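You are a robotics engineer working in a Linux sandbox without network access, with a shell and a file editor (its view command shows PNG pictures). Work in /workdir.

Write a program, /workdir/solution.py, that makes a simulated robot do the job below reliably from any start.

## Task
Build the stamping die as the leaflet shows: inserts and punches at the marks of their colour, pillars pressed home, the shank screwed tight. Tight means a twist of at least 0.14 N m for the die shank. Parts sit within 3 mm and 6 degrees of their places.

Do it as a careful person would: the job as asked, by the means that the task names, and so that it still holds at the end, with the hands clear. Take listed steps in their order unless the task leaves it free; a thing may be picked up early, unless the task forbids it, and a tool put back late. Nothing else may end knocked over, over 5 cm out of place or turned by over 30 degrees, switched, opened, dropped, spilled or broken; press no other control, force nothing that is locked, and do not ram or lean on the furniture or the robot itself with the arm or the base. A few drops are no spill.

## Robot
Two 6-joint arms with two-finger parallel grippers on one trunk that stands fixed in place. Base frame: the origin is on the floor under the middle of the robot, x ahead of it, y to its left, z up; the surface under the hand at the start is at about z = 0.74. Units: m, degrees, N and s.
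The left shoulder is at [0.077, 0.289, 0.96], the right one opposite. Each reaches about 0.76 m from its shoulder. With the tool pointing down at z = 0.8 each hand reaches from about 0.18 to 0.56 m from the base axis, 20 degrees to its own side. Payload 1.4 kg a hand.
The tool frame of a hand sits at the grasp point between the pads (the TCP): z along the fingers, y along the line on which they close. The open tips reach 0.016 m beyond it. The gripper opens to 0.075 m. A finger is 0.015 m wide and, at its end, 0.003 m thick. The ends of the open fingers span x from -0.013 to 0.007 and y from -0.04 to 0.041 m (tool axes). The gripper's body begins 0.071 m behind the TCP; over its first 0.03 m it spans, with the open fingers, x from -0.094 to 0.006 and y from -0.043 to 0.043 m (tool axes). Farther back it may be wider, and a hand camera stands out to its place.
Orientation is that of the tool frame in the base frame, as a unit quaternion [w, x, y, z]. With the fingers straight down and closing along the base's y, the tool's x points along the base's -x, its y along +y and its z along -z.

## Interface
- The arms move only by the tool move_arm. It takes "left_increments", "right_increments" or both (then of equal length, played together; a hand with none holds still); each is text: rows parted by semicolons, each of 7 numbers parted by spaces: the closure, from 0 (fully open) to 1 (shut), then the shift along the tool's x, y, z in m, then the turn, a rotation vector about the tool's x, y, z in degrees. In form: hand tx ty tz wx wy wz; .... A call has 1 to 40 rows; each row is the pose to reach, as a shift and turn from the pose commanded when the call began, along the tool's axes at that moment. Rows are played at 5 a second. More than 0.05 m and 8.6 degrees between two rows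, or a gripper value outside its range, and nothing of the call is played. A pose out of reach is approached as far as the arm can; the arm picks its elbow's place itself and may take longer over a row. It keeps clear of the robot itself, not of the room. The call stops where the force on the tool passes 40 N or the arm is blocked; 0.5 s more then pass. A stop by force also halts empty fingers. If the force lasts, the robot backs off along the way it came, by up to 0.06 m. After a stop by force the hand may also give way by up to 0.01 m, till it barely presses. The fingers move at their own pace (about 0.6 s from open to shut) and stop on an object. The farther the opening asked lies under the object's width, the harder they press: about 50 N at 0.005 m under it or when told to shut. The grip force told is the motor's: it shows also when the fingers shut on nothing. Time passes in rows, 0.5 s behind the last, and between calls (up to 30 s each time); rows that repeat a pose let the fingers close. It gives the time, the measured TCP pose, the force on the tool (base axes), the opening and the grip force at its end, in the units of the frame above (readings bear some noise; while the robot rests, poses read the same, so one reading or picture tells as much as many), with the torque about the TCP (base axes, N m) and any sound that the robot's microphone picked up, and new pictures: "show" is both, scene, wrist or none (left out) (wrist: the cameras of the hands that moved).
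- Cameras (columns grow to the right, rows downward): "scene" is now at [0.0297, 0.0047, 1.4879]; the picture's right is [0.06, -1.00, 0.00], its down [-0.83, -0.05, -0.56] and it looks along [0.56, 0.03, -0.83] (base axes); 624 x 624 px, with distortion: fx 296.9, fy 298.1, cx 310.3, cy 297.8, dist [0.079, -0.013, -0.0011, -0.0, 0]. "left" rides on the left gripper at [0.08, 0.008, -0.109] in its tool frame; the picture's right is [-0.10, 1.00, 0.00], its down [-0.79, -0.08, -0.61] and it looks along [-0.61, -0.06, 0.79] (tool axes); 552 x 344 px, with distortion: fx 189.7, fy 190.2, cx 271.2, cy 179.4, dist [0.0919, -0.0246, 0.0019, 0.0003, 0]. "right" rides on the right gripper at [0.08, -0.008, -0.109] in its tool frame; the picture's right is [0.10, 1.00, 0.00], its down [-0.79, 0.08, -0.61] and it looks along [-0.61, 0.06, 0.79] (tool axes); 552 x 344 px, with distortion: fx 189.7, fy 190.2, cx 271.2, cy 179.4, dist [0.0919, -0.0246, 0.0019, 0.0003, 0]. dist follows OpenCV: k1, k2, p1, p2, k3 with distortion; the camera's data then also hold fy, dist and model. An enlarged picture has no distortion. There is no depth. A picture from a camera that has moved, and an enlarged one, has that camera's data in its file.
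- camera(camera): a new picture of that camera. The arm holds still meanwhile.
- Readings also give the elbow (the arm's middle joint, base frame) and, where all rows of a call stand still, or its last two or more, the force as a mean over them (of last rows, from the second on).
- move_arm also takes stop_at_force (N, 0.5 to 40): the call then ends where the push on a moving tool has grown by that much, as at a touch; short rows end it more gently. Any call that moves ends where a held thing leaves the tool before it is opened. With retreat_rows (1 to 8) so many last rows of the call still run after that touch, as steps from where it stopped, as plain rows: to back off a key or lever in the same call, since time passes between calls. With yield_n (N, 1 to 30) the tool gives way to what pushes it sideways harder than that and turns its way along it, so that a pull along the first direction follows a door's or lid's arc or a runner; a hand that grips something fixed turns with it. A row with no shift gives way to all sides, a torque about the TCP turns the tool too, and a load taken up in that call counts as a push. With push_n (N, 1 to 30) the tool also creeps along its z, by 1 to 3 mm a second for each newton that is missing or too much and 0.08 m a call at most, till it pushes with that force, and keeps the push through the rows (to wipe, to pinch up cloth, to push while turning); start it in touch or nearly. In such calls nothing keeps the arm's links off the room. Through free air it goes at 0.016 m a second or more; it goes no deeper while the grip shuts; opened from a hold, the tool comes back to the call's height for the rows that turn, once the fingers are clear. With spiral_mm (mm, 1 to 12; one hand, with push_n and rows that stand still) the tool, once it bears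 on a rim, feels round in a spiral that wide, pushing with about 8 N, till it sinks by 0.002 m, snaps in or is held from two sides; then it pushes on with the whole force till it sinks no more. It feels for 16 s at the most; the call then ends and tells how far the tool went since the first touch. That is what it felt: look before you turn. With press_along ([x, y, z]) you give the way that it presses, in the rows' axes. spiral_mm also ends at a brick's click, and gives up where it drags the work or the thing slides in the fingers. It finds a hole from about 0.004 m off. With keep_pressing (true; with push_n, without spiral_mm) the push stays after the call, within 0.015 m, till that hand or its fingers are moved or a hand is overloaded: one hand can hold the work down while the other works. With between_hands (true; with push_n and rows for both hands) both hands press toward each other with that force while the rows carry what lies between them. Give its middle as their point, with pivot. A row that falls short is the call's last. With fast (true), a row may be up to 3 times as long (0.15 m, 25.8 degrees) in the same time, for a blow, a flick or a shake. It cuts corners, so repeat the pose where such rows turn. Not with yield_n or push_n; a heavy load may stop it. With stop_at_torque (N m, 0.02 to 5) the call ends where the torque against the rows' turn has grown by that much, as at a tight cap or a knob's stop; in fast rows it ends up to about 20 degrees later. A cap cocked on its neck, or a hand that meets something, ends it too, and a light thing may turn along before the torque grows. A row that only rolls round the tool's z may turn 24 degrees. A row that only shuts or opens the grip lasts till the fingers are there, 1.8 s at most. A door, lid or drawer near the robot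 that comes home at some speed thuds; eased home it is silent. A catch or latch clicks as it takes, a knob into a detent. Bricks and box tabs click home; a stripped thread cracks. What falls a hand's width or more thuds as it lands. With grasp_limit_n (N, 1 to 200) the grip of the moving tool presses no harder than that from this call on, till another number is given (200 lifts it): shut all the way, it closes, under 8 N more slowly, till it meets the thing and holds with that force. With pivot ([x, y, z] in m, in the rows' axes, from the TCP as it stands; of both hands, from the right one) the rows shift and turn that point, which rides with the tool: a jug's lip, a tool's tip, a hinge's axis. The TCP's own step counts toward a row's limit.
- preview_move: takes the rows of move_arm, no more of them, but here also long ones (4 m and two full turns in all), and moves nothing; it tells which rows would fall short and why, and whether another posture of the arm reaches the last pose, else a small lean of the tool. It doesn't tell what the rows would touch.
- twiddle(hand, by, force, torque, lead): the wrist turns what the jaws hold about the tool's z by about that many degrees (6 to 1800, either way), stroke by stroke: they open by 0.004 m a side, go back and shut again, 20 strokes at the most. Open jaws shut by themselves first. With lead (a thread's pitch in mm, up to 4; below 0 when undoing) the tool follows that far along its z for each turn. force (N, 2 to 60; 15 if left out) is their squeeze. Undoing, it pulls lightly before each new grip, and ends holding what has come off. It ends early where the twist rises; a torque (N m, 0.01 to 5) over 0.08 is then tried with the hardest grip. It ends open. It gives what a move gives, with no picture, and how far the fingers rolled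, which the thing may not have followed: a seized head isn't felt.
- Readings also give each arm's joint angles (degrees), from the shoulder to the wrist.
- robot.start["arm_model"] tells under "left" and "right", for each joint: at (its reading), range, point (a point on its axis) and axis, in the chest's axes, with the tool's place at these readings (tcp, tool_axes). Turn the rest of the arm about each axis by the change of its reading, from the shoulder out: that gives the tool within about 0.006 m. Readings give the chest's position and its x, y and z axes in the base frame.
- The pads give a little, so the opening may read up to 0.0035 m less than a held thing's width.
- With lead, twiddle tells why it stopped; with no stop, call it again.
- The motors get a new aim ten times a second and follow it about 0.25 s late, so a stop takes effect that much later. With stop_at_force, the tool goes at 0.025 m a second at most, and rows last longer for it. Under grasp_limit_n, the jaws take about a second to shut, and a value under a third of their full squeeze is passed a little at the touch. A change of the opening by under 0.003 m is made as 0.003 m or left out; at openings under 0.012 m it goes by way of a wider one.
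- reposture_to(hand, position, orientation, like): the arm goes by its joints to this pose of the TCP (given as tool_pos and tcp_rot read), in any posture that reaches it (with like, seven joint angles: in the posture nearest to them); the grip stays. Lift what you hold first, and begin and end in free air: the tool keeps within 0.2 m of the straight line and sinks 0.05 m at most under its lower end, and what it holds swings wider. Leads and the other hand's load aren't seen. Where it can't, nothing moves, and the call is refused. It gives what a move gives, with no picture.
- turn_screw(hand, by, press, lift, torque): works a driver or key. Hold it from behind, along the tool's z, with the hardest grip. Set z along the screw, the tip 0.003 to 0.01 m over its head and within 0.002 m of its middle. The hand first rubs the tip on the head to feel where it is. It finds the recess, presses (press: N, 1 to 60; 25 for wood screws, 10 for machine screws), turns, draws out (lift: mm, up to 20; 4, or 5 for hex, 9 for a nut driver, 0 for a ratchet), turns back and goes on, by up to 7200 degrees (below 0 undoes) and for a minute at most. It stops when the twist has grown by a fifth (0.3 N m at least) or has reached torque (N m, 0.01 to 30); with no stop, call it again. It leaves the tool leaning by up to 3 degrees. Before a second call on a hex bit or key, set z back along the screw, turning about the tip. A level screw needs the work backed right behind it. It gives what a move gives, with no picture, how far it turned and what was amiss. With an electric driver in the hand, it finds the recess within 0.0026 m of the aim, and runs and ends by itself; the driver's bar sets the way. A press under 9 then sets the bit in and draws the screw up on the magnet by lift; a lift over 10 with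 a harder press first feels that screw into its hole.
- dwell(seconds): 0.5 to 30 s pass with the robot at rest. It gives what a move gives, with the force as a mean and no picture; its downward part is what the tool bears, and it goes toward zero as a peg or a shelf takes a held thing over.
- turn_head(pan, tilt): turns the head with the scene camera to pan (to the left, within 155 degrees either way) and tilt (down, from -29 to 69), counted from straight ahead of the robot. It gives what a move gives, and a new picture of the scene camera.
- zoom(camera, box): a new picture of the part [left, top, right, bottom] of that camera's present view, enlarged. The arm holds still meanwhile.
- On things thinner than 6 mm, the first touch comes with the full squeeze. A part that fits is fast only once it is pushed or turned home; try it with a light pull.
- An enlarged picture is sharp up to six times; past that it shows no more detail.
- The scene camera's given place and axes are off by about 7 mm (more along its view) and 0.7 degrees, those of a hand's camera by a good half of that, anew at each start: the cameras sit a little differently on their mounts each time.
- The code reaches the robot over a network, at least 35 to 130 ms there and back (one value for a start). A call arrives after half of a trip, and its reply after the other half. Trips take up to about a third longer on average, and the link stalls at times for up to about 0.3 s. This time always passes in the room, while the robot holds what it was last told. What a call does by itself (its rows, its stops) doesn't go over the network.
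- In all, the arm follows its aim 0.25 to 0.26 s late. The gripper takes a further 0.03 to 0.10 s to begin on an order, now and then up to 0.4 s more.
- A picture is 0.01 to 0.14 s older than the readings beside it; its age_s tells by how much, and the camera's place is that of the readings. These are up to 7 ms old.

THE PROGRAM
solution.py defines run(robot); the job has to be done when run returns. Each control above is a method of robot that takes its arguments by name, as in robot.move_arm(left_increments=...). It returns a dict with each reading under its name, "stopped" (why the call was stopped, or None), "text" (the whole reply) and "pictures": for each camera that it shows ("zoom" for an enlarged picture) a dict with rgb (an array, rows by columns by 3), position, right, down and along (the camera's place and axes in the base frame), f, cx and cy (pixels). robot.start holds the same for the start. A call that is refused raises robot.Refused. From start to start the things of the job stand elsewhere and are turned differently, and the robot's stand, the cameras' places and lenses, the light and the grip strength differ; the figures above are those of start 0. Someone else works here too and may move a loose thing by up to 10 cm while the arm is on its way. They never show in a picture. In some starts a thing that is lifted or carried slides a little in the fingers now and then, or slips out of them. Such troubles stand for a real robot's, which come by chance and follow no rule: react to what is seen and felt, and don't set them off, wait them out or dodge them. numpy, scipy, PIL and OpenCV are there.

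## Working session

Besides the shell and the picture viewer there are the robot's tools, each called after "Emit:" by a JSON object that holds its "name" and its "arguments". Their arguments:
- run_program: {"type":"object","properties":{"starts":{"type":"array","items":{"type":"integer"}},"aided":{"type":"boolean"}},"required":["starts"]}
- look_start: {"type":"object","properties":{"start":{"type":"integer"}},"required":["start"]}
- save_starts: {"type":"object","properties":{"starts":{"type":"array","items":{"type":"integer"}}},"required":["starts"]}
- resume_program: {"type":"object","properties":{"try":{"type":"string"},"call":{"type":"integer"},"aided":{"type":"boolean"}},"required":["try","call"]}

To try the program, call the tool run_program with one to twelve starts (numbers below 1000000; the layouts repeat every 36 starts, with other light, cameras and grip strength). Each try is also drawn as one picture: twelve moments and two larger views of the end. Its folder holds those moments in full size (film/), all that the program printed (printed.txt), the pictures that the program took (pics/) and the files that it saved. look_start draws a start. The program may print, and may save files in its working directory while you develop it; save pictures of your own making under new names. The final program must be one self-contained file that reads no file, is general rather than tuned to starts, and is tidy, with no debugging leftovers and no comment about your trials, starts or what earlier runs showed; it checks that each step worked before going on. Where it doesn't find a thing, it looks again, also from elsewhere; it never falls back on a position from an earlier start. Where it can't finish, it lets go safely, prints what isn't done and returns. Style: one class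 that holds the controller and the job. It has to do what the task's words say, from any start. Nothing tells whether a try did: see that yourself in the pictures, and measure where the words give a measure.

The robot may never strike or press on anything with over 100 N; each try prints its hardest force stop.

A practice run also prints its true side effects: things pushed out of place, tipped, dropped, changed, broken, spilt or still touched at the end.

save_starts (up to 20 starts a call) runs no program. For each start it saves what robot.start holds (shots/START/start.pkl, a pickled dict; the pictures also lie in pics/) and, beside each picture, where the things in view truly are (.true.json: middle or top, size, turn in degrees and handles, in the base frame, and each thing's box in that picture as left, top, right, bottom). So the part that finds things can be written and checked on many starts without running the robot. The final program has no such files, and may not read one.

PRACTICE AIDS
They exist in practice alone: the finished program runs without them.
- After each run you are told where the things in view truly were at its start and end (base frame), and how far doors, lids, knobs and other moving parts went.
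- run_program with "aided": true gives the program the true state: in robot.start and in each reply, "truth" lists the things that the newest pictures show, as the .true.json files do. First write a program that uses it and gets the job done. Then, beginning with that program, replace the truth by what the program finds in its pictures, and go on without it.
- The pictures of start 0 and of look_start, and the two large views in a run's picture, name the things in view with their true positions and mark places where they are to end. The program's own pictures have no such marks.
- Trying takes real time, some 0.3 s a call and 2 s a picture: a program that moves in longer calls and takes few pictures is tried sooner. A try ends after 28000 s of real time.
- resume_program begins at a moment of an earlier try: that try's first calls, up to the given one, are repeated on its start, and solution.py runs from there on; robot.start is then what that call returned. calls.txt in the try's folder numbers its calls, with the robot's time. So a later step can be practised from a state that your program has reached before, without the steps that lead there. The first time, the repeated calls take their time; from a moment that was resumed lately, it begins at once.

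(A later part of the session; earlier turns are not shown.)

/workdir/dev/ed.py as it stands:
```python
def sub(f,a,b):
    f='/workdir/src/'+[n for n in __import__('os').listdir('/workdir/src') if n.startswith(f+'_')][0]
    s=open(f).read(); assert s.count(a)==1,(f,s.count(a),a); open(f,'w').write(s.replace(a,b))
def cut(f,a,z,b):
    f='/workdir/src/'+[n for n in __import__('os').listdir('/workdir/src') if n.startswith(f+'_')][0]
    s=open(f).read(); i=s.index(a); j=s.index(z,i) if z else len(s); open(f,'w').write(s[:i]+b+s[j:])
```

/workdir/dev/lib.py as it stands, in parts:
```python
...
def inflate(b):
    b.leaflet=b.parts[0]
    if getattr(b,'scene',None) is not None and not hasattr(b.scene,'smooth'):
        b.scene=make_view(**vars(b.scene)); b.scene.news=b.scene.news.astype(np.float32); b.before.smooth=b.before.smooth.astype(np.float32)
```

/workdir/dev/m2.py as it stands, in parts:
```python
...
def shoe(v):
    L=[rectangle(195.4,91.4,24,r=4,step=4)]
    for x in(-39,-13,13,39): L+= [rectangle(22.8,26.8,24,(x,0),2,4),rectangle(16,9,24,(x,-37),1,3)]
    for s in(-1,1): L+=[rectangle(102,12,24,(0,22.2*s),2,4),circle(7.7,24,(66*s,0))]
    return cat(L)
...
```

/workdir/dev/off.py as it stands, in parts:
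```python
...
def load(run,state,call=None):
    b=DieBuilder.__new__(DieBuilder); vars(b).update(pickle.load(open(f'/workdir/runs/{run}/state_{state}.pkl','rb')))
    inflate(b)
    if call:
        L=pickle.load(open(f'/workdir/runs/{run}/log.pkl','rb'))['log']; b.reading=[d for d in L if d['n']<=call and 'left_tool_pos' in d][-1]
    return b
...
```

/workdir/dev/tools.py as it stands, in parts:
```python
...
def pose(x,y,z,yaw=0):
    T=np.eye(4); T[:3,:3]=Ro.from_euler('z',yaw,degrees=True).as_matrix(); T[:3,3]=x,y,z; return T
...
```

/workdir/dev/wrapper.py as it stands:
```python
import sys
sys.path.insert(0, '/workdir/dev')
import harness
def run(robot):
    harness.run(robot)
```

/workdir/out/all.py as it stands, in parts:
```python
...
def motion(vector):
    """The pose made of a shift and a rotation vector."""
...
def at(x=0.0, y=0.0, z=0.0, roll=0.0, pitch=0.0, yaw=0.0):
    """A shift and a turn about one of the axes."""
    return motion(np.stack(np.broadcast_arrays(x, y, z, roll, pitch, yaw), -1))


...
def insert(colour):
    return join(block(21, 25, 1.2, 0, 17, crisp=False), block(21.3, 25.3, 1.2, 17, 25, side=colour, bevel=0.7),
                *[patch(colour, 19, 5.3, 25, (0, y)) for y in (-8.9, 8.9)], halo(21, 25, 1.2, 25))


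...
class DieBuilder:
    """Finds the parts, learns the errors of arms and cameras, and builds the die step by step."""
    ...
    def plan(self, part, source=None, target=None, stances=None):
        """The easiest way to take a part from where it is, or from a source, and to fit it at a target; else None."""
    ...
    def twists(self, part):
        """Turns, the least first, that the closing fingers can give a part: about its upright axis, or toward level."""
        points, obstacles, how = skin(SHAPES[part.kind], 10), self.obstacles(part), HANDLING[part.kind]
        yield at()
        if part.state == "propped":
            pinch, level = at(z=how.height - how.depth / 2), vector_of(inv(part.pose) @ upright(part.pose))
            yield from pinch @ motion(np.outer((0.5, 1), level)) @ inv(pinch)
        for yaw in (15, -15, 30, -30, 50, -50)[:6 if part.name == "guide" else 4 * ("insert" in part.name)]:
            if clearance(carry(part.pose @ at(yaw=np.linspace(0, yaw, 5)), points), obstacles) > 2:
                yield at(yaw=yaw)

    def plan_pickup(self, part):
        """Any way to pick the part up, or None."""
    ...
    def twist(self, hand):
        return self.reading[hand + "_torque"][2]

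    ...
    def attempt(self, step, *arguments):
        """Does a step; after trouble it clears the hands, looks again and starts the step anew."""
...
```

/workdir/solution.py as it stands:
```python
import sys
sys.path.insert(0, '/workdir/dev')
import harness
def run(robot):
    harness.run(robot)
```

```bash
cd /workdir && cat src/e_look.py
```

```text
    # ---- looking

    def camera(self, name, source):
        """The true pose of a camera, from its given pose or from the joints of its arm."""
        return source @ self.scene_error if name == "scene" else self.tool(name, source) @ self.arms[name].eye

    def look(self, camera, points, margin=0):
        """An enlarged view that takes in the points and a margin round them."""
        lens = self.lenses[camera]
        local = carry(inv(self.camera(camera, self.scene_pose if camera == "scene" else self.joints(camera))), points)
        local = np.vstack([local + [margin, margin, 0], local - [margin, margin, 0]])
        flat = local[:, :2] / np.maximum(local[:, 2:], 20)
        bend = 1 + lens["dist"][0] * np.minimum((flat**2).sum(1, keepdims=True), 1.5)
        size = np.array(lens["rgb"].shape[1::-1])
        pixels = np.clip(lens["f"] * flat * bend + [lens["cx"], lens["cy"]], 0, size)
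        half = size / 2 * np.clip((np.ptp(pixels, axis=0) / size).max() * 1.1, 1 / 6, 1)
        middle = np.clip((pixels.min(0) + pixels.max(0)) / 2, half, size - half)
        box = [int(value) for value in np.r_[middle - half, middle + half].round()]
        picture = self.robot.zoom(camera=camera, box=box)["pictures"]["zoom"]
        if camera == "scene":
            source = camera_pose(picture)
            own = [(PALM, self.tool(hand)) for hand in self.arms]
        else:
            source = inverse(camera, camera_pose(picture) @ inv(self.arms[camera].mount))
            tool = self.tool(camera, source)
            own = [(fingers(self.width(camera)), tool), (Record(solids=PALM.solids[:1]), tool)]
        rgb = np.uint8(np.minimum(picture["rgb"] * self.gains[camera] + 0.5, 255))
        return make_view(rgb, self.camera(camera, source), picture["f"], (picture["cx"], picture["cy"]),
                         camera=camera, source=source, own=own + [CROSSBAR])

    def panorama(self):
        """One sharp view of the bench, pieced together from enlarged scene pictures."""
        tiles = [self.look("scene", outline(560, 470, 0, TABLE, (460, y))) for y in (-340, 120, 580)]
        whole = Record(**vars(tiles[1]))
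        whole.focal, whole.centre = 850.0, np.zeros(2)
        border = project(whole, outline(640, 1420, 0, TABLE, (480, 120)))
        whole.centre = -border.min(0)
        size = tuple(int(value) for value in np.ptp(border, axis=0))
        rgb = np.zeros((*size[::-1], 3), np.uint8)
        for tile in tiles[::2] + tiles[1:2]:
            zoom = whole.focal / tile.focal
            warp = np.c_[zoom * np.eye(2), whole.centre - zoom * tile.centre]
            cv2.warpAffine(tile.rgb, warp, size, rgb, cv2.INTER_LINEAR, cv2.BORDER_TRANSPARENT)
        return make_view(rgb, whole.pose, whole.focal, whole.centre, camera="scene", source=whole.source, own=whole.own)

    def identify(self, view, part, low, high, spread):
        """The best match for a part on the table between two corners; after trouble it may also have fallen over."""
        others = self.obstacles(part) + view.own
        maps = masked_maps(view, others)
        if part.traces:  # it may have rolled to the mat's rim
            maps[0] = np.maximum(maps[0], 0.7 * (1 - maps[main_colour(part.name)]) * (main_colour(part.name) != GREY))
        if view is self.scene:
            maps[ANY] = np.maximum(maps[ANY], view.news) * (view.news >= 0)
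        guesses = [] if part.pose is None else [(part.kind, part.pose)]
        for kind in part.kinds() if self.failures or part.kind in FALLS else [part.kind]:
            found = search([(view, maps)], kind, low, high)
            guesses += [(kind, pose) for score, pose in found[:4] if score > max(0.85 * found[0][0], 0.5)]
        if part is self.shoe:  # its ends look much alike
            guesses += [(kind, pose @ at(yaw=180)) for kind, pose in guesses]
            if part.pose is not None:
                guesses = [(kind, pose) for kind, pose in guesses if pose[:3, 0] @ part.pose[:3, 0] > 0]
        fits = [match(view, maps, kind, pose, others, spread) for kind, pose in guesses]
        good = [fit for fit in fits if fit.merit > 1.15 and self.plausible(view, part, fit)]
        if part.pose is not None and part.kind in (*FALLS, *RACKED) and fits[0].support > 0.38:
            good.append(fits[0])  # seen from low down, a lying part may have no table behind it
        return max(good, key=lambda fit: fit.merit - 0.1 * (fit.kind == TWINS.get(part.kind)), default=None)

    def plausible(self, view, part, fit):
        """Whether a match is neither a fixture of the bench, nor inside another thing, nor one that proved wrong."""
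        pose = grounded(fit.pose, view)
        if fit.kind in FALLS and self.clutter and read_bench(self.clutter[main_colour(fit.kind)], pose[:3, 3]):
            return False
        if view.camera == "scene" and part.ruled_out(pose):
            return False
        if part.traces and part.pose is None:
            stale = fit.merit < 1.5 and self.novelty(fit.kind, pose) <= -0.6
            if stale or not in_sight(view.pose, cloud_of(fit.kind, pose, 7)):
                return False
        return not part.traces or self.gap(part, fit.kind, pose) > -3

    def gap(self, part, kind, pose):
        """How far the part, lying so, would be from the other things; negative if it would be in one."""
        return clearance(cloud_of(kind, pose, 5), self.obstacles(part))

    def spot(self, view, part, reach, spread=RESTING):
        """The match for a part near where it is thought to be, turned as little as its symmetry allows."""
        fit = self.identify(view, part, part.pose[:2, 3] - reach, part.pose[:2, 3] + reach, spread)
        if fit:
            turn = max(at(yaw=HANDLING[fit.kind].turns), key=lambda turn: (fit.pose @ turn)[:3, 0] @ part.pose[:3, 0])
            axes = np.kron(np.eye(2), turn[:3, :3])
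            fit.pose, fit.information = fit.pose @ turn, axes.T @ fit.information @ axes
        return fit

    def locate(self, view, parts, low=BENCH[0], high=BENCH[1]):
        """Searches the view for those of the parts whose place is unknown, the clearest matches first."""
        for least in (1.35, 0):
            for part in parts:
                if part.pose is None:
                    fit = self.identify(view, part, low, high, SCENE_SPREAD)
                    if fit and fit.merit > least:
                        part.kind, part.pose = fit.kind, grounded(fit.pose, view)

    def viewpoint(self, hand, point, bearing, tilt, distance):
        """A tool pose from which the hand's camera looks at the point."""
        pose = pointing(bearing_of(point - SHOULDERS[hand]) + bearing, tilt)
        return at(*(point - carry(pose @ self.arms[hand].eye, [distance * unit(np.array([0, -0.35, 1]))])[0])) @ pose

    def visit(self, hand, point, wanted):
        """Brings the hand's camera as near as it can to the wanted bearing, tilt and distance from the point."""
        options = np.array(list(itertools.product(range(-90, 91, 15), range(-40, 41, 10), range(190, 400, 30))))
        points, obstacles = self.hand_skin(hand), self.obstacles()
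        for option in options[np.argsort(norm((options - wanted) / [30, 15, 50], axis=1))]:
            pose = self.viewpoint(hand, point, *option)
            joints = self.joints_for(hand, pose)
            if (slack(joints) > 5 and in_sight(pose @ self.arms[hand].eye, point + outline(24, 24, 12))
                    and self.room(hand, joints, points, obstacles, TABLE + 40) > 22):
                self.travel(hand, pose)
                return True
        return False

    # ---- learning the errors of arms and cameras

    def learn_eye(self, hand):
        """Finds the hand's camera relative to the fingers that it sees."""
        arm, bodies = self.arms[hand], [(fingers(self.width(hand)), self.tool(hand))]
        view = self.look(hand, carry(self.tool(hand), outline(40, 110, 0, 0)))
        fit = align(view, bodies, [], view.pose, (4, 4, 4, 0.4, 0.4, 0.4))
        if fit.support > 0.5:
            arm.eye = inv(self.tool(hand)) @ inv(fit.move) @ self.tool(hand) @ arm.eye
        return fit.support > 0.5

    def note(self, view, part, fit):
        """Keeps a match, if there is one, as a sighting for the calibration."""
        if fit is None:
            return
        covariance = inv(fit.information + 1e-3 * np.eye(6)) + np.diag(np.square([0.7, 0.7, 0.7, 0.2, 0.2, 0.2]))
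        self.sightings.append(Record(camera=view.camera, source=view.source, part=self.parts.index(part),
                                     seen=inv(view.pose) @ fit.pose, weight=np.linalg.cholesky(inv(covariance)).T))

    def misfit(self, sighting):
        """How far a sighting is from the part's pose, in units of its uncertainty."""
        seen = self.camera(sighting.camera, sighting.source) @ sighting.seen
        return sighting.weight @ vector_of(inv(seen) @ self.parts[sighting.part].pose)

    def adjust(self):
        """Fits the errors of joints, tools and scene camera, and the sighted parts' places, to all sightings."""
        sighted = sorted({sighting.part for sighting in self.sightings})
        spread = np.r_[2 * (BASE_SPREAD + JOINT_SPREAD + TIP_SPREAD), 5, 5, 8, 0.6, 0.6, 0.6]
        places = {index: self.parts[index].pose for index in sighted}

        def misfits(values):
            for (hand, arm), (base, joints, tip) in zip(self.arms.items(), values[:36].reshape(2, 3, 6)):
                middle = at(*SHOULDERS[hand] + MIDFIELD)
                moved = forward(hand, inverse(hand, middle @ pointing(0, 0)) + joints)
                arm.base = middle @ motion(base + BASE_LEAN) @ at(*-moved[:3, 3])
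                arm.offsets, arm.tip = joints, motion(tip)
            self.scene_error = motion(values[36:42])
            for index, (x, y, yaw) in zip(sighted, values[42:].reshape(-1, 3)):
                self.parts[index].pose = places[index] @ at(x, y, yaw=yaw)
            return np.concatenate([values[:42] / spread, *map(self.misfit, self.sightings)])

        misfits(least_squares(misfits, np.zeros(42 + 3 * len(sighted)), loss="soft_l1", f_scale=2, ftol=1e-4).x)

    def sight_landmarks(self, hand, overview):
        """Looks with a hand at the shoe from three sides, and at a far and a near thing to its own side."""
        self.use(hand)
        shoulder, plan = SHOULDERS[hand][:2], [(self.shoe, 0, 0), (self.shoe, -60, 10), (self.shoe, 60, -10)]
        loose = [part for part in self.known() if part.kind in LOOSE]
        for place, tilt in ((shoulder + (480, 0), 25), (shoulder * (1, 1.5) + (250, 0), 0)):
            part = min(loose, key=lambda part: norm(part.pose[:2, 3] - place) - 3 * HANDLING[part.kind].width)
            self.note(overview, part, self.spot(overview, part, 15, SCENE_SPREAD))
            plan.append((part, 0, tilt))
        knows_eye = False
        for part, bearing, tilt in plan:
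            seen = any(sighting.camera == hand for sighting in self.sightings)
            if self.visit(hand, part.pose[:3, 3], (bearing, tilt, 220 if seen else 280)):
                knows_eye = knows_eye or self.learn_eye(hand)
                view = self.look(hand, corners_of([body(part)]), 20 if seen else 45)
                reach, spread = (20, (4, 4, 5, 1, 1, 3)) if seen else (60, (6, 6, 12, 3, 3, 4))
                self.note(view, part, self.spot(view, part, reach, spread))
                self.adjust()
        if not knows_eye:
            raise Trouble(f"the {hand} fingers are not seen")

    def weed_sightings(self):
        """Forgets the sightings of things that have been moved meanwhile, and then those that do not fit the rest."""
        self.use(None)
        view = self.panorama()
        for first in [sighting for sighting in self.sightings if sighting.camera == "scene"]:
            pose = view.pose @ first.seen
            fit = match(view, view.colours, self.parts[first.part].kind, pose, view.own, SCENE_SPREAD)
            if fit.merit < 1 or norm((grounded(fit.pose, view) - grounded(pose, view))[:3, 3]) > 2.5:
                self.sightings = [sighting for sighting in self.sightings if sighting.part != first.part]
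        self.adjust()
        self.sightings = [sighting for sighting in self.sightings if norm(self.misfit(sighting)) < 6]
        self.adjust()

    def calibrate(self, overview):
        """Learns the errors of both arms and of the scene camera from what they all see."""
        self.note(overview, self.shoe, self.spot(overview, self.shoe, 15, SCENE_SPREAD))
        for hand in self.arms:
            self.sight_landmarks(hand, overview)
        self.weed_sightings()
        if any(sum(sighting.camera == hand for sighting in self.sightings) < 3 for hand in self.arms):
            raise Trouble("the arms could not be calibrated")

    # ---- taking stock

    def read_rack(self, view, guess):
        """The match of a full rack near a guess, with each part at the place that its colours suit best."""
        kinds, racks = ("pillar", *RACKED), guess @ at(np.arange(-150.0, 151, 3))
        slots = at(np.array(RACK_PLACES, float), z=np.array([[RACKED[kind]] for kind in kinds]))
        scores = np.stack([likeness(view, view.colours, SHAPES[kind], racks[:, None] @ row)
                           for kind, row in zip(kinds, slots)], 1)
        choices = [linear_sum_assignment(table, maximize=True) for table in scores]
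        best = np.argmax([table[choice].sum() for table, choice in zip(scores, choices)])
        rack, slots = racks[best], slots[choices[best]]
        bodies = [(SHAPES["rack"], rack)] + [(SHAPES[kind], rack @ slot) for kind, slot in zip(kinds, slots)]
        fit = align(view, bodies, view.own, rack, (3, 3, 5, 0.7, 0.7, 1))
        fit.pose = grounded(fit.move @ rack, view)
        fit.parts = [Part(kind, fit.pose @ slot, "racked") for kind, slot in zip(kinds, slots)]
        return fit

    def find_rack(self, view):
        """Takes for the rack the likeliest grey bar in which its parts are seen to stand."""
        maps = masked_maps(view, self.obstacles() + view.own)
        for _, guess in search([(view, maps)], "rack", *BENCH):
            fit = self.read_rack(view, grounded(match(view, maps, "rack", guess, view.own, SCENE_SPREAD).pose, view))
            if fit.support > 0.55:
                self.rack.pose = fit.pose
                self.parts += fit.parts
                return
        raise Trouble("the rack is not to be seen")

    def read_marks(self, view):
        """Tells the station of each colour from the marks on the shoe."""
        patches = carry(self.shoe.pose @ at(np.array(STATIONS, float), MARK_ROW, 24), outline(8, 3, 0))
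        shares = [read_maps(view.colours, COLOURS.index(colour), project(view, patches)).mean(1) for colour in MARKS]
        rows, columns = linear_sum_assignment(shares, maximize=True)
        self.stations = {MARKS[row]: STATIONS[column] for row, column in zip(rows, columns)}
        return np.array(shares)[rows, columns].min()

    def map_mat(self, view):
        """Maps the colours of things that are none of the job's, and how far each place is from the mat's edge."""
        axes = [np.arange(low, high, GRID) for low, high in zip(*BENCH)]
        pixels = project(view, np.stack(np.meshgrid(*axes, [TABLE], indexing="ij"), -1)[:, :, 0])
        strange = (view.colours > 0.5) & ~cover(view, self.obstacles() + view.own, 10)
        self.clutter = [cv2.dilate(np.uint8(read_maps(strange, colour, pixels) & inside(view, pixels)), None)
                        for colour in range(len(COLOURS))]
        movable = cover(view, [body(part) for part in self.known() if part.state == "loose"], 10)
        mat = read_maps(((view.colours[0] > 0.5) | movable)[None], 0, pixels) & inside(view, pixels)
        mat = cv2.medianBlur(mat.astype(np.uint8), 3)
        _, regions, sizes, _ = cv2.connectedComponentsWithStats(mat, connectivity=4)
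        mat = np.pad(regions[1:-1, 1:-1] == 1 + sizes[1:, cv2.CC_STAT_AREA].argmax(), 1)
        self.mat = GRID * cv2.distanceTransform(mat.astype(np.uint8), cv2.DIST_L2, 3)

    def inland(self, points):
        return read_bench(self.mat, points).min(-1)

    def seek(self, parts):
        """Looks for missing parts with the hands' cameras, first where the scene camera cannot see."""
        behind = self.shoe.pose[:2, 3] + (110, 0)
        for place in [(175, y) for y in range(-480, 760, 200)] + [behind + (0, y) for y in (-90, 90)]:
            if all(part.pose is not None for part in parts):
                break
            hand = "left" if place[1] > 0 else "right"
            self.use(hand)
            if self.visit(hand, np.r_[place, TABLE], (0, 0, 280)):
                view = self.look(hand, outline(200, 320, 0, TABLE, place))
                self.locate(view, parts, np.subtract(place, (70, 130)), np.add(place, (70, 130)))

    def take_stock(self, view):
        """Finds anew the loose things that the view does not show where they were."""
        loose = [part for part in self.parts if part.state in ("loose", "propped") and part is not self.shoe]
        for part in loose:
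            doubtful = part.pose is not None and not part.just_seen
            if doubtful and (part.state == "propped" or not self.confirm(view, part)):
                part.lose(part.pose)
            part.just_seen = False
        self.compare(view)
        self.locate(view, loose)

    def compare(self, view):
        """Maps where the scene is as it was before a part was lost (-1), and where it differs unexplained (1)."""
        now = Record(smooth=view.smooth, things=[(part.kind, part.pose) for part in self.known()])
        troubled = self.failures or any(part.traces for part in self.parts if part.state != "fitted")
        if self.before is None or not troubled:
            self.before = now

        def only(first, second):
            return [(SHAPES[kind], pose) for kind, pose in first.things if not any(
                kind == other and np.abs((pose - place) * [40, 40, 40, 1]).max() < 4 for other, place in second.things)]

        difference = np.abs(view.smooth - cv2.resize(self.before.smooth, view.rgb.shape[1::-1])).max(2)
        changed = cv2.medianBlur(np.uint8(difference > 0.17 * np.median(view.smooth[..., 1])), 5)
        changed = cv2.morphologyEx(changed, cv2.MORPH_CLOSE, np.ones((7, 7), np.uint8))
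        explained = cover(view, only(self.before, now), 13) | cover(view, only(now, self.before) + view.own, 4)
        view.news = np.where(explained, 0, 2 * np.float32(changed) - 1)
        self.scene = view

    def confirm(self, view, part):
        """Whether the view bears out a part's pose, or at least cannot tell."""
        others = self.obstacles(part) + view.own
        if hidden(corners_of([body(part)]), view.pose[:3, 3], others, 0).mean() > 0.15:
            return True
        fit = match(view, masked_maps(view, others), part.kind, part.pose, others, SCENE_SPREAD)
        part.pose = grounded(fit.pose, view)
        return fit.merit > 1.2

    def check_ground(self, hand, point):
        """Makes sure that nothing unknown stands round the point of the bench that the hand goes down to."""
        disc = [(x, y, TABLE + 12) for x, y in itertools.product(range(-60, 61, 4), repeat=2) if np.hypot(x, y) < 60]
        ground = point * [1, 1, 0] + disc
        view = self.look(hand, ground)
        known = cover(view, self.obstacles() + view.own, int(8 * view.focal / norm(point - view.pose[:3, 3])))
        pixels = project(view, ground)
        odd = read_maps(((view.colours[0] < 0.5) & ~known)[None], 0, pixels) & inside(view, pixels)
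        if np.sum(odd & (self.inland(ground[:, None]) > 30)) > 8:
            raise Trouble("something new is in the way")

    def survey(self):
        """Finds everything on the bench, and calibrates on the way."""
        self.sightings = []
        self.adjust()
        self.turn_head(self.random.uniform(-4, 4) * self.failures)
        self.calibrate(self.overlook())
        view = self.overlook()
        if self.read_marks(view) < 0.5:
            raise Trouble("the marks on the shoe cannot be read")
        self.map_mat(view)
        self.seek(self.parts)
        self.compare(view)

    def overlook(self):
        """Finds all that the scene camera shows, from scratch."""
        self.use(None)
        view = self.panorama()
        self.parts = [part for part in self.parts if part.state != "racked"]
        for part in self.parts:
            part.pose = None
        self.locate(view, [self.leaflet])
        self.find_rack(view)
        self.locate(view, self.parts)
        if self.shoe.pose is None:
            raise Trouble("the shoe is not to be seen")
        return view

    def turn_head(self, pan):
        self.reading = self.robot.turn_head(pan=pan, tilt=55)
        self.scene_pose = camera_pose(self.reading["pictures"]["scene"])

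    # ---- finding a part that fell

    def novelty(self, kind, pose):
        """How far the changes in the scene speak for (1) or against (-1) a part that lies so."""
        view, cloud = self.scene, cloud_of(kind, pose, 7)
        pixels = project(view, cloud)
        shown = inside(view, pixels) & ~hidden(cloud, view.pose[:3, 3], self.obstacles(), -1)
        return read_maps(view.news[None], 0, pixels)[shown].sum() / max(shown.sum(), 0.4 * len(cloud))

    def leads(self, part):
        """The places at which to look for a lost part: the largest changes in the scene, and its traces."""
        view, places = self.scene, []
        new = cv2.morphologyEx(np.uint8(view.news > 0), cv2.MORPH_OPEN, np.ones((7, 7), np.uint8))
        _, _, sizes, middles = cv2.connectedComponentsWithStats(new)
        rays = np.c_[(middles - view.centre) / view.focal, np.ones(len(middles))] @ view.pose[:3, :3].T
        blobs = (view.pose[:3, 3] + rays * (TABLE + 25 - view.pose[2, 3]) / rays[:, 2:])[:, :2]
        areas = sizes[:, cv2.CC_STAT_AREA] * (norm(blobs - part.traces[0], axis=1) < 700)
        largest = [blobs[index] for index in 1 + np.argsort(-areas[1:])[:2] if areas[index] > 150]
        for place in largest[:1] + part.traces[:1] + largest[1:] + part.traces[-1:]:
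            if all(norm(place - other) > 50 for other in places):
                places.append(place)
        return places

    def heights(self, places, radius):
        """How high the known things stand within a radius of each place."""
        cloud = np.vstack([cloud_of(part.kind, part.pose, 10) for part in self.known() if part is not self.leaflet])
        return np.array([cloud[norm(cloud[:, :2] - place[:2], axis=1) < radius, 2].max(initial=TABLE)
                         for place in places])

    def rests(self, places, part):
        """The places at each height at which the part could lie on the things there, or stick in them."""
        size = np.ptp(corners_of([(SHAPES[part.name], at())]), axis=0).max()
        under, beside = (self.heights(places, radius)[:, None] for radius in (7, size / 2 + 7))
        levels = np.arange(TABLE, beside.max() + 6, 6)
        sunk = HANDLING[part.name].rise - HOVER + 3
        rows, columns = np.nonzero((levels > under - sunk) & (levels < beside + 6))
        return np.c_[places[rows, :2], levels[columns]]

    def circle(self, hand, place):
        """Views of a place from three sides, with the camera's pose corrected by the die if that is near."""
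        self.use(hand)
        self.set_opening(hand, OPEN)
        point, views = np.r_[place, min(self.heights(place[None], 40)[0], TABLE + 70) + 15], []
        for bearing in np.array([-60, 0, 60]) + self.random.uniform(-20, 20):
            if self.visit(hand, point, (bearing, 0, 280)):
                views.append(self.look(hand, outline(260, 260, 0, point[2], place)))
        for view in views if norm(place - self.shoe.pose[:2, 3]) < 150 else []:
            fit = align(view, [body(part) for part in self.assembly()], view.own, self.shoe.pose @ at(z=40), DIE_SPREAD)
            if fit.support > 0.4:
                view.pose = inv(fit.move) @ view.pose
        return views

    def sight(self, view, part):
        """The view with maps of its colours and edges in which the known things say little for the part."""
        colour, maps = main_colour(part.name), view.colours.copy()
        for other in sorted(self.known(), key=lambda other: other.pose[2, 3]):
            mask = cover(view, [body(other)])
            maps[colour, mask] = view.colours[colour, mask] * (0.5 if colour in (main_colour(other.kind), ANY) else 1)
        maps[0] = np.maximum(maps[0], 1 - maps[colour])
        maps[:, cover(view, view.own)] = 0.4
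        novel = np.ones(maps.shape[1:], np.float32)
        if view is self.scene:
            novel = 0.7 + 0.3 * view.news - 0.4 * (view.news < 0)
            maps[0], maps[1:] = 1, novel
        for pixel in project(view, visible_edges(view, self.obstacles(), view.own)[:, :3]):
            cv2.circle(novel, pixel.round().astype(int), 2, 0.25, -1)
        view.soft = np.stack([2 * cv2.GaussianBlur(layer * novel, (0, 0), 2.0) for layer in view.edges])
        return view, maps

    def verify(self, sights, part, kind, pose, spread):
        """Aligns a part, lying so, with several views at once, and rates it by those that show it."""
        known = self.obstacles()
        for leeway in np.outer((1, 0.4), spread):
            fits = [match(view, maps, kind, pose, known + view.own, leeway) for view, maps in sights]
            weights = [fit.information * fit.support + 1e-3 * np.eye(6) for fit in fits]
            pose = pose @ motion(np.linalg.solve(sum(weights), sum(
                weight @ vector_of(inv(pose) @ fit.pose) for weight, fit in zip(weights, fits))))
        cloud = cloud_of(kind, pose, 7)
        shown = [np.mean(inside(view, project(view, cloud)) & ~hidden(cloud, view.pose[:3, 3], known + view.own, -1))
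                 for view, _ in sights]
        merit = np.average([fit.merit for fit in fits] + [0.9], weights=[*np.maximum(np.subtract(shown, 0.2), 0), 0.35])
        merit += 0.3 * self.novelty(kind, pose) - 0.04 * np.log1p(slant(pose) / 5)
        merit -= 0.05 * sum(norm(place - pose[:2, 3]) < 12 for place in part.traces[1:])
        flat = kind in part.kinds() and abs(pose[2, 3] - TABLE) < 8 and slant(pose) < 8
        if flat and self.gap(part, kind, levelled(pose)) > -2:
            return Record(kind=kind, pose=levelled(pose), state="loose", merit=merit + 0.08)
        return Record(kind=kind, pose=pose, state="propped", merit=merit)

    def fallen_fits(self, views, part, place):
        """Matches for a part near a place: flat on the table, or on other things, leaning or sticking in them."""
        sights = [self.sight(view, part) for view in views]
        for view in views:
            fit = self.identify(view, part, place - 130, place + 130, RESTING)
            if fit:
                yield self.verify(sights, part, fit.kind, grounded(fit.pose, view), RESTING)
        wider = sights + [self.sight(self.scene, part)]
        for kind in dict.fromkeys([part.name] + part.kinds()) if views else []:
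            for _, pose in search(wider, kind, place - 90, place + 90, lambda places: self.rests(places, part))[:4]:
                yield self.verify(sights, part, kind, pose, (3, 3, 3, 6, 6, 6))

    def find_fallen(self, part):
        """Follows the leads to a lost part until it is seen clearly; gives the best match, or None."""
        fits = []
        for place in self.leads(part):
            fits += self.fallen_fits(self.circle(self.nearest_hand(at(*place)), place), part, place)
            if any(fit.merit > 1.45 for fit in fits):
                break
        return max((fit for fit in fits if fit.merit > 1.15), key=lambda fit: fit.merit, default=None)
```

```bash
cd /workdir/dev && cat > e29.py <<'EOF'
from ed import *
sub('f','''        """Turns, the least first, that the closing fingers can give a part: about its upright axis, or toward level."""
''','''        """Turns, the least first, that the closing fingers can give a part: about its upright axis, or toward level.

        A stuck part cannot turn, but it may be taken a little higher up.
        """
''')
sub('f','''        yield at()
        if part.state == "propped":
''','''        yield at()
        if part.state == "stuck":
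            yield at(z=2.5)
        if part.state == "propped":
''')
EOF
python3 e29.py && python3 lib.py && cat > cfg.py <<'EOF'
STATE='063_start115/state_245.pkl'
def main(b):
    print(b.attempt(b.fit_part,5)); print(b.attempt(b.fit_part,6))
EOF
cmp ../solution.py wrapper.py && echo wrapper
```

```text
wrapper
```

Emit:
{"name": "resume_program", "arguments": {"try": "063_start115", "call": 245}}

```text
start 115: the program ran to its end; ended at 576 s after 52 calls; force stops 0; side effects: none; picture: runs/064_start115/film.png
truly, at the start (base frame, m): die shoe middle [0.319, 0.215, 0.752], turned -49.0 degrees; strip guide middle [0.498, 0.561, 0.754], turned -124.0 degrees; die spring middle [0.332, -0.081, 0.756], turned -116.0 degrees; bronze bush middle [0.465, 0.237, 0.751], turned 89.0 degrees; strip guide middle [0.519, 0.263, 0.754], turned 86.0 degrees; die spring middle [0.263, 0.039, 0.756], turned 179.0 degrees; bronze bush middle [0.246, -0.067, 0.751], turned -58.0 degrees; pilot insert middle [0.331, -0.137, 0.752], turned -13.0 degrees; pilot punch middle [0.49, -0.132, 0.778], turned -90.0 degrees; slot insert middle [0.43, 0.018, 0.752], turned 83.0 degrees; slot punch middle [0.49, -0.049, 0.779], turned -90.0 degrees; form insert middle [0.435, -0.205, 0.752], turned -34.0 degrees; form punch middle [0.49, -0.174, 0.778], turned -90.0 degrees; parting insert middle [0.348, 0.012, 0.752], turned 116.0 degrees; parting punch middle [0.49, -0.09, 0.778], turned -90.0 degrees; stripper plate middle [0.312, 0.493, 0.745], turned -82.0 degrees
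truly, at the end (base frame, m): die shoe middle [0.303, 0.049, 0.752], turned -50.0 degrees; strip guide middle [0.319, 0.063, 0.762], turned 130.0 degrees; die spring middle [0.406, -0.099, 0.756], turned -120.0 degrees; bronze bush middle [0.465, 0.237, 0.751], turned 89.0 degrees; strip guide middle [0.285, 0.035, 0.762], turned -50.0 degrees; die spring middle [0.465, 0.182, 0.756], turned -132.0 degrees; bronze bush middle [0.246, -0.067, 0.751], turned -58.0 degrees; pilot insert middle [0.277, 0.078, 0.76], turned 130.0 degrees; pilot punch middle [0.49, -0.132, 0.778], turned -90.0 degrees; slot insert middle [0.294, 0.059, 0.76], turned 128.0 degrees; slot punch middle [0.49, -0.049, 0.779], turned -90.0 degrees; form insert middle [0.311, 0.038, 0.76], turned 130.0 degrees; form punch middle [0.49, -0.174, 0.778], turned -90.0 degrees; parting insert middle [0.327, 0.019, 0.76], turned -50.0 degrees; parting punch middle [0.49, -0.09, 0.778], turned -90.0 degrees; stripper plate middle [0.312, 0.493, 0.745], turned -82.0 degrees
True
True
[297 t576 f24] real 45 cpu 3
```

```bash
cd /workdir/dev && cat > /tmp/t.py <<'EOF'
import sys,pickle
sys.path.insert(0,'/workdir/dev')
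import lib
from lib import *
b=DieBuilder.__new__(DieBuilder); vars(b).update(pickle.load(open('/workdir/runs/063_start115/state_314.pkl','rb'))); inflate(b)
g=[p for p in b.parts if p.name=='guide' and p.state!='fitted'][0]
g.kind='guide'; g.state='stuck'
for h in (3.6,4.5,5.9,6.4,8):
    g.pose=b.shoe.pose@g.seat@at(z=h)@motion(np.array([-1,0,0,.4,7.2*h/5.9,-.9]))
    p=b.plan(g); q=b.plan_pickup(g)
    print(h, p and round(p.cost,2), q and (round(q.cost,2),q.twist[2,3],q.opening))
EOF
python3 /tmp/t.py
```

```text
3.6 None None
4.5 None (np.float64(0.86), np.float64(2.5), 28)
5.9 None (np.float64(1.08), np.float64(2.5), 28)
6.4 0.88 (np.float64(1.37), np.float64(0.0), 28)
8 0.75 (np.float64(0.86), np.float64(0.0), 28)
```

```bash
cd /workdir && printf 'def main(b):\n    b.build()\n' > dev/cfg.py && python3 dev/lib.py && cp out/all.py solution.py && awk 'length>120' solution.py | wc -l && python3 -m pyflakes solution.py 2>&1 | head; grep -nE "open\(|pickle|print\(|truth|debug|TODO|\btrial|run [0-9]|start [0-9]" solution.py; grep -n "^class \|^import\|^from" solution.py; sed -n 1,130p solution.py
```

```text
0
python3.13: No module named pyflakes
668:        trials = seeds[:, None] @ pivot @ motion(np.vstack([np.zeros(6), steps])) @ inv(pivot)
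669:        scores = rate(trials.reshape(-1, 4, 4), sights, bool(rests)).reshape(len(seeds), -1)
670:        seeds = trials[np.arange(len(seeds)), scores.argmax(1)]
2325:                print(f"Trouble: {trouble}.")
2336:        print("Not done: " + ", ".join(step[0] for step in steps) if steps else "The die is built.")
3:import itertools
4:from contextlib import suppress
5:from types import SimpleNamespace as Record
7:import cv2
8:import numpy as np
9:from scipy.optimize import least_squares, linear_sum_assignment
10:from scipy.spatial import ConvexHull
11:from scipy.spatial.transform import Rotation
811:class Part:
841:class Trouble(Exception):
876:class DieBuilder:
"""Builds the stamping die shown on the leaflet. Lengths are in mm, angles in degrees, forces in N."""

import itertools
from contextlib import suppress
from types import SimpleNamespace as Record

import cv2
import numpy as np
from scipy.optimize import least_squares, linear_sum_assignment
from scipy.spatial import ConvexHull
from scipy.spatial.transform import Rotation

inv = np.linalg.inv
norm = np.linalg.norm
TABLE = 740.0
UP = np.array([0.0, 0.0, 1.0])


# ---------------------------------------------------------------- poses (4 x 4, or stacks of them)

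def motion(vector):
    """The pose made of a shift and a rotation vector."""
    vector = np.asarray(vector, float)
    flat = vector.reshape(-1, 6)
    pose = np.tile(np.eye(4), (len(flat), 1, 1))
    pose[:, :3, :3] = Rotation.from_rotvec(np.radians(flat[:, 3:])).as_matrix()
    pose[:, :3, 3] = flat[:, :3]
    return pose.reshape(vector.shape[:-1] + (4, 4))


def vector_of(pose):
    """The inverse of motion."""
    spin = Rotation.from_matrix(pose[..., :3, :3].reshape(-1, 3, 3)).as_rotvec()
    return np.concatenate([pose[..., :3, 3], np.degrees(spin).reshape(pose.shape[:-2] + (3,))], -1)


def at(x=0.0, y=0.0, z=0.0, roll=0.0, pitch=0.0, yaw=0.0):
    """A shift and a turn about one of the axes."""
    return motion(np.stack(np.broadcast_arrays(x, y, z, roll, pitch, yaw), -1))


def carry(pose, points):
    return np.asarray(points, float) @ np.swapaxes(pose[..., :3, :3], -1, -2) + pose[..., None, :3, 3]


def bearing_of(vector):
    return np.degrees(np.arctan2(vector[1], vector[0]))


def heading(pose):
    return bearing_of(pose[:, 0])


def slant(poses):
    """How far the z axis is from the vertical."""
    return np.degrees(np.arccos(np.clip(poses[..., 2, 2], -1, 1)))


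def unit(vectors):
    return vectors / np.maximum(norm(vectors, axis=-1, keepdims=True), 1e-9)


# ---------------------------------------------------------------- arm kinematics

SHOULDERS = {"left": np.array([60.0, 300.0, 960.0]), "right": np.array([60.0, -300.0, 960.0])}
JOINT_LOW = np.array([-140, -84, 24, -84, -80, -113])
JOINT_HIGH = np.array([140, 114, 170, 84, 80, 113])
JOINT_AXES = (2, 1, 1, 1, 0, 2)
LINKS = np.array([[0, 0, 0], [20, 0, 0], [0, 0, 264], [-60, 0, 245], [0, 0, 74], [0, 0, 0], [44, 0, 166.3]])


def frames(hand, joints):
    """The frames of the six joints and, last, of the tool."""
    joints = np.asarray(joints, float)
    chain = [at(*SHOULDERS[hand])]
    for index, axis in enumerate(JOINT_AXES):
        step = np.zeros(joints.shape)
        step[..., :3], step[..., 3 + axis] = LINKS[index], joints[..., index]
        chain.append(chain[-1] @ motion(step))
    return chain[1:] + [chain[-1] @ at(*LINKS[-1])]


def forward(hand, joints):
    return frames(hand, joints)[-1]


def inverse(hand, pose):
    """Joint angles for tool poses, elbow up; NaN where the arm is too short."""
    across, along = pose[..., :3, 0], pose[..., :3, 2]
    wrist = pose[..., :3, 3] - pose[..., :3, :3] @ LINKS[-1] - SHOULDERS[hand]
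    swing = np.arctan2(wrist[..., 1], wrist[..., 0])
    outward = np.stack([np.cos(swing), np.sin(swing), 0 * swing], -1)
    pitch = np.arctan2((along * outward).sum(-1), -along[..., 2])
    radius = np.hypot(wrist[..., 0], wrist[..., 1]) - LINKS[1, 0] - LINKS[4, 2] * np.sin(pitch)
    height = wrist[..., 2] + LINKS[4, 2] * np.cos(pitch)
    upper, fore, span = LINKS[2, 2], norm(LINKS[3]), np.hypot(radius, height)
    with np.errstate(invalid="ignore"):
        lift = np.arctan2(radius, height) - np.arccos((upper**2 + span**2 - fore**2) / (2 * upper * span))
        elbow = np.arccos((span**2 - upper**2 - fore**2) / (2 * upper * fore)) - np.arctan2(*LINKS[3, ::2])
        lean = -np.arcsin((along * np.cross(UP, outward)).sum(-1))
    back = -outward * np.cos(pitch)[..., None] - UP * np.sin(pitch)[..., None]
    roll = np.arctan2((np.cross(back, across) * along).sum(-1), (back * across).sum(-1))
    return np.degrees(np.stack([swing, lift, elbow, np.pi - pitch - lift - elbow, lean, roll], -1))


def slack(joints):
    """The distance to the nearest joint limit; negative beyond it or out of reach."""
    return np.nan_to_num(np.minimum(joints - JOINT_LOW, JOINT_HIGH - joints).min(-1), nan=-99)


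def jacobian(hand, joints):
    """Shift of the tool (mm) and its turn (rad) for each radian of each joint."""
    chain = frames(hand, joints)
    axes = np.stack([frame[..., :3, axis] for frame, axis in zip(chain, JOINT_AXES)], -2)
    arms = np.stack([chain[-1][..., :3, 3] - frame[..., :3, 3] for frame in chain[:-1]], -2)
    return np.concatenate([np.cross(axes, arms), axes], -1)


def pointing(yaw, tilt):
    """Fingers down, closing across the heading yaw, and leaning forward by tilt."""
    return at(yaw=yaw) @ at(pitch=180 - np.asarray(tilt, float))


def backed(poses, heights):
    """Tool poses drawn up by heights: along the fingers if that leads away from the trunk, else straight."""
    way = poses[..., :3, 2] / poses[..., 2:3, 2]
    way = np.where((way[..., :1] > 0) & (poses[..., :1, 3] < 280), way, UP)
    return at(*np.moveaxis(way * np.asarray(heights, float)[..., None], -1, 0)) @ poses
```

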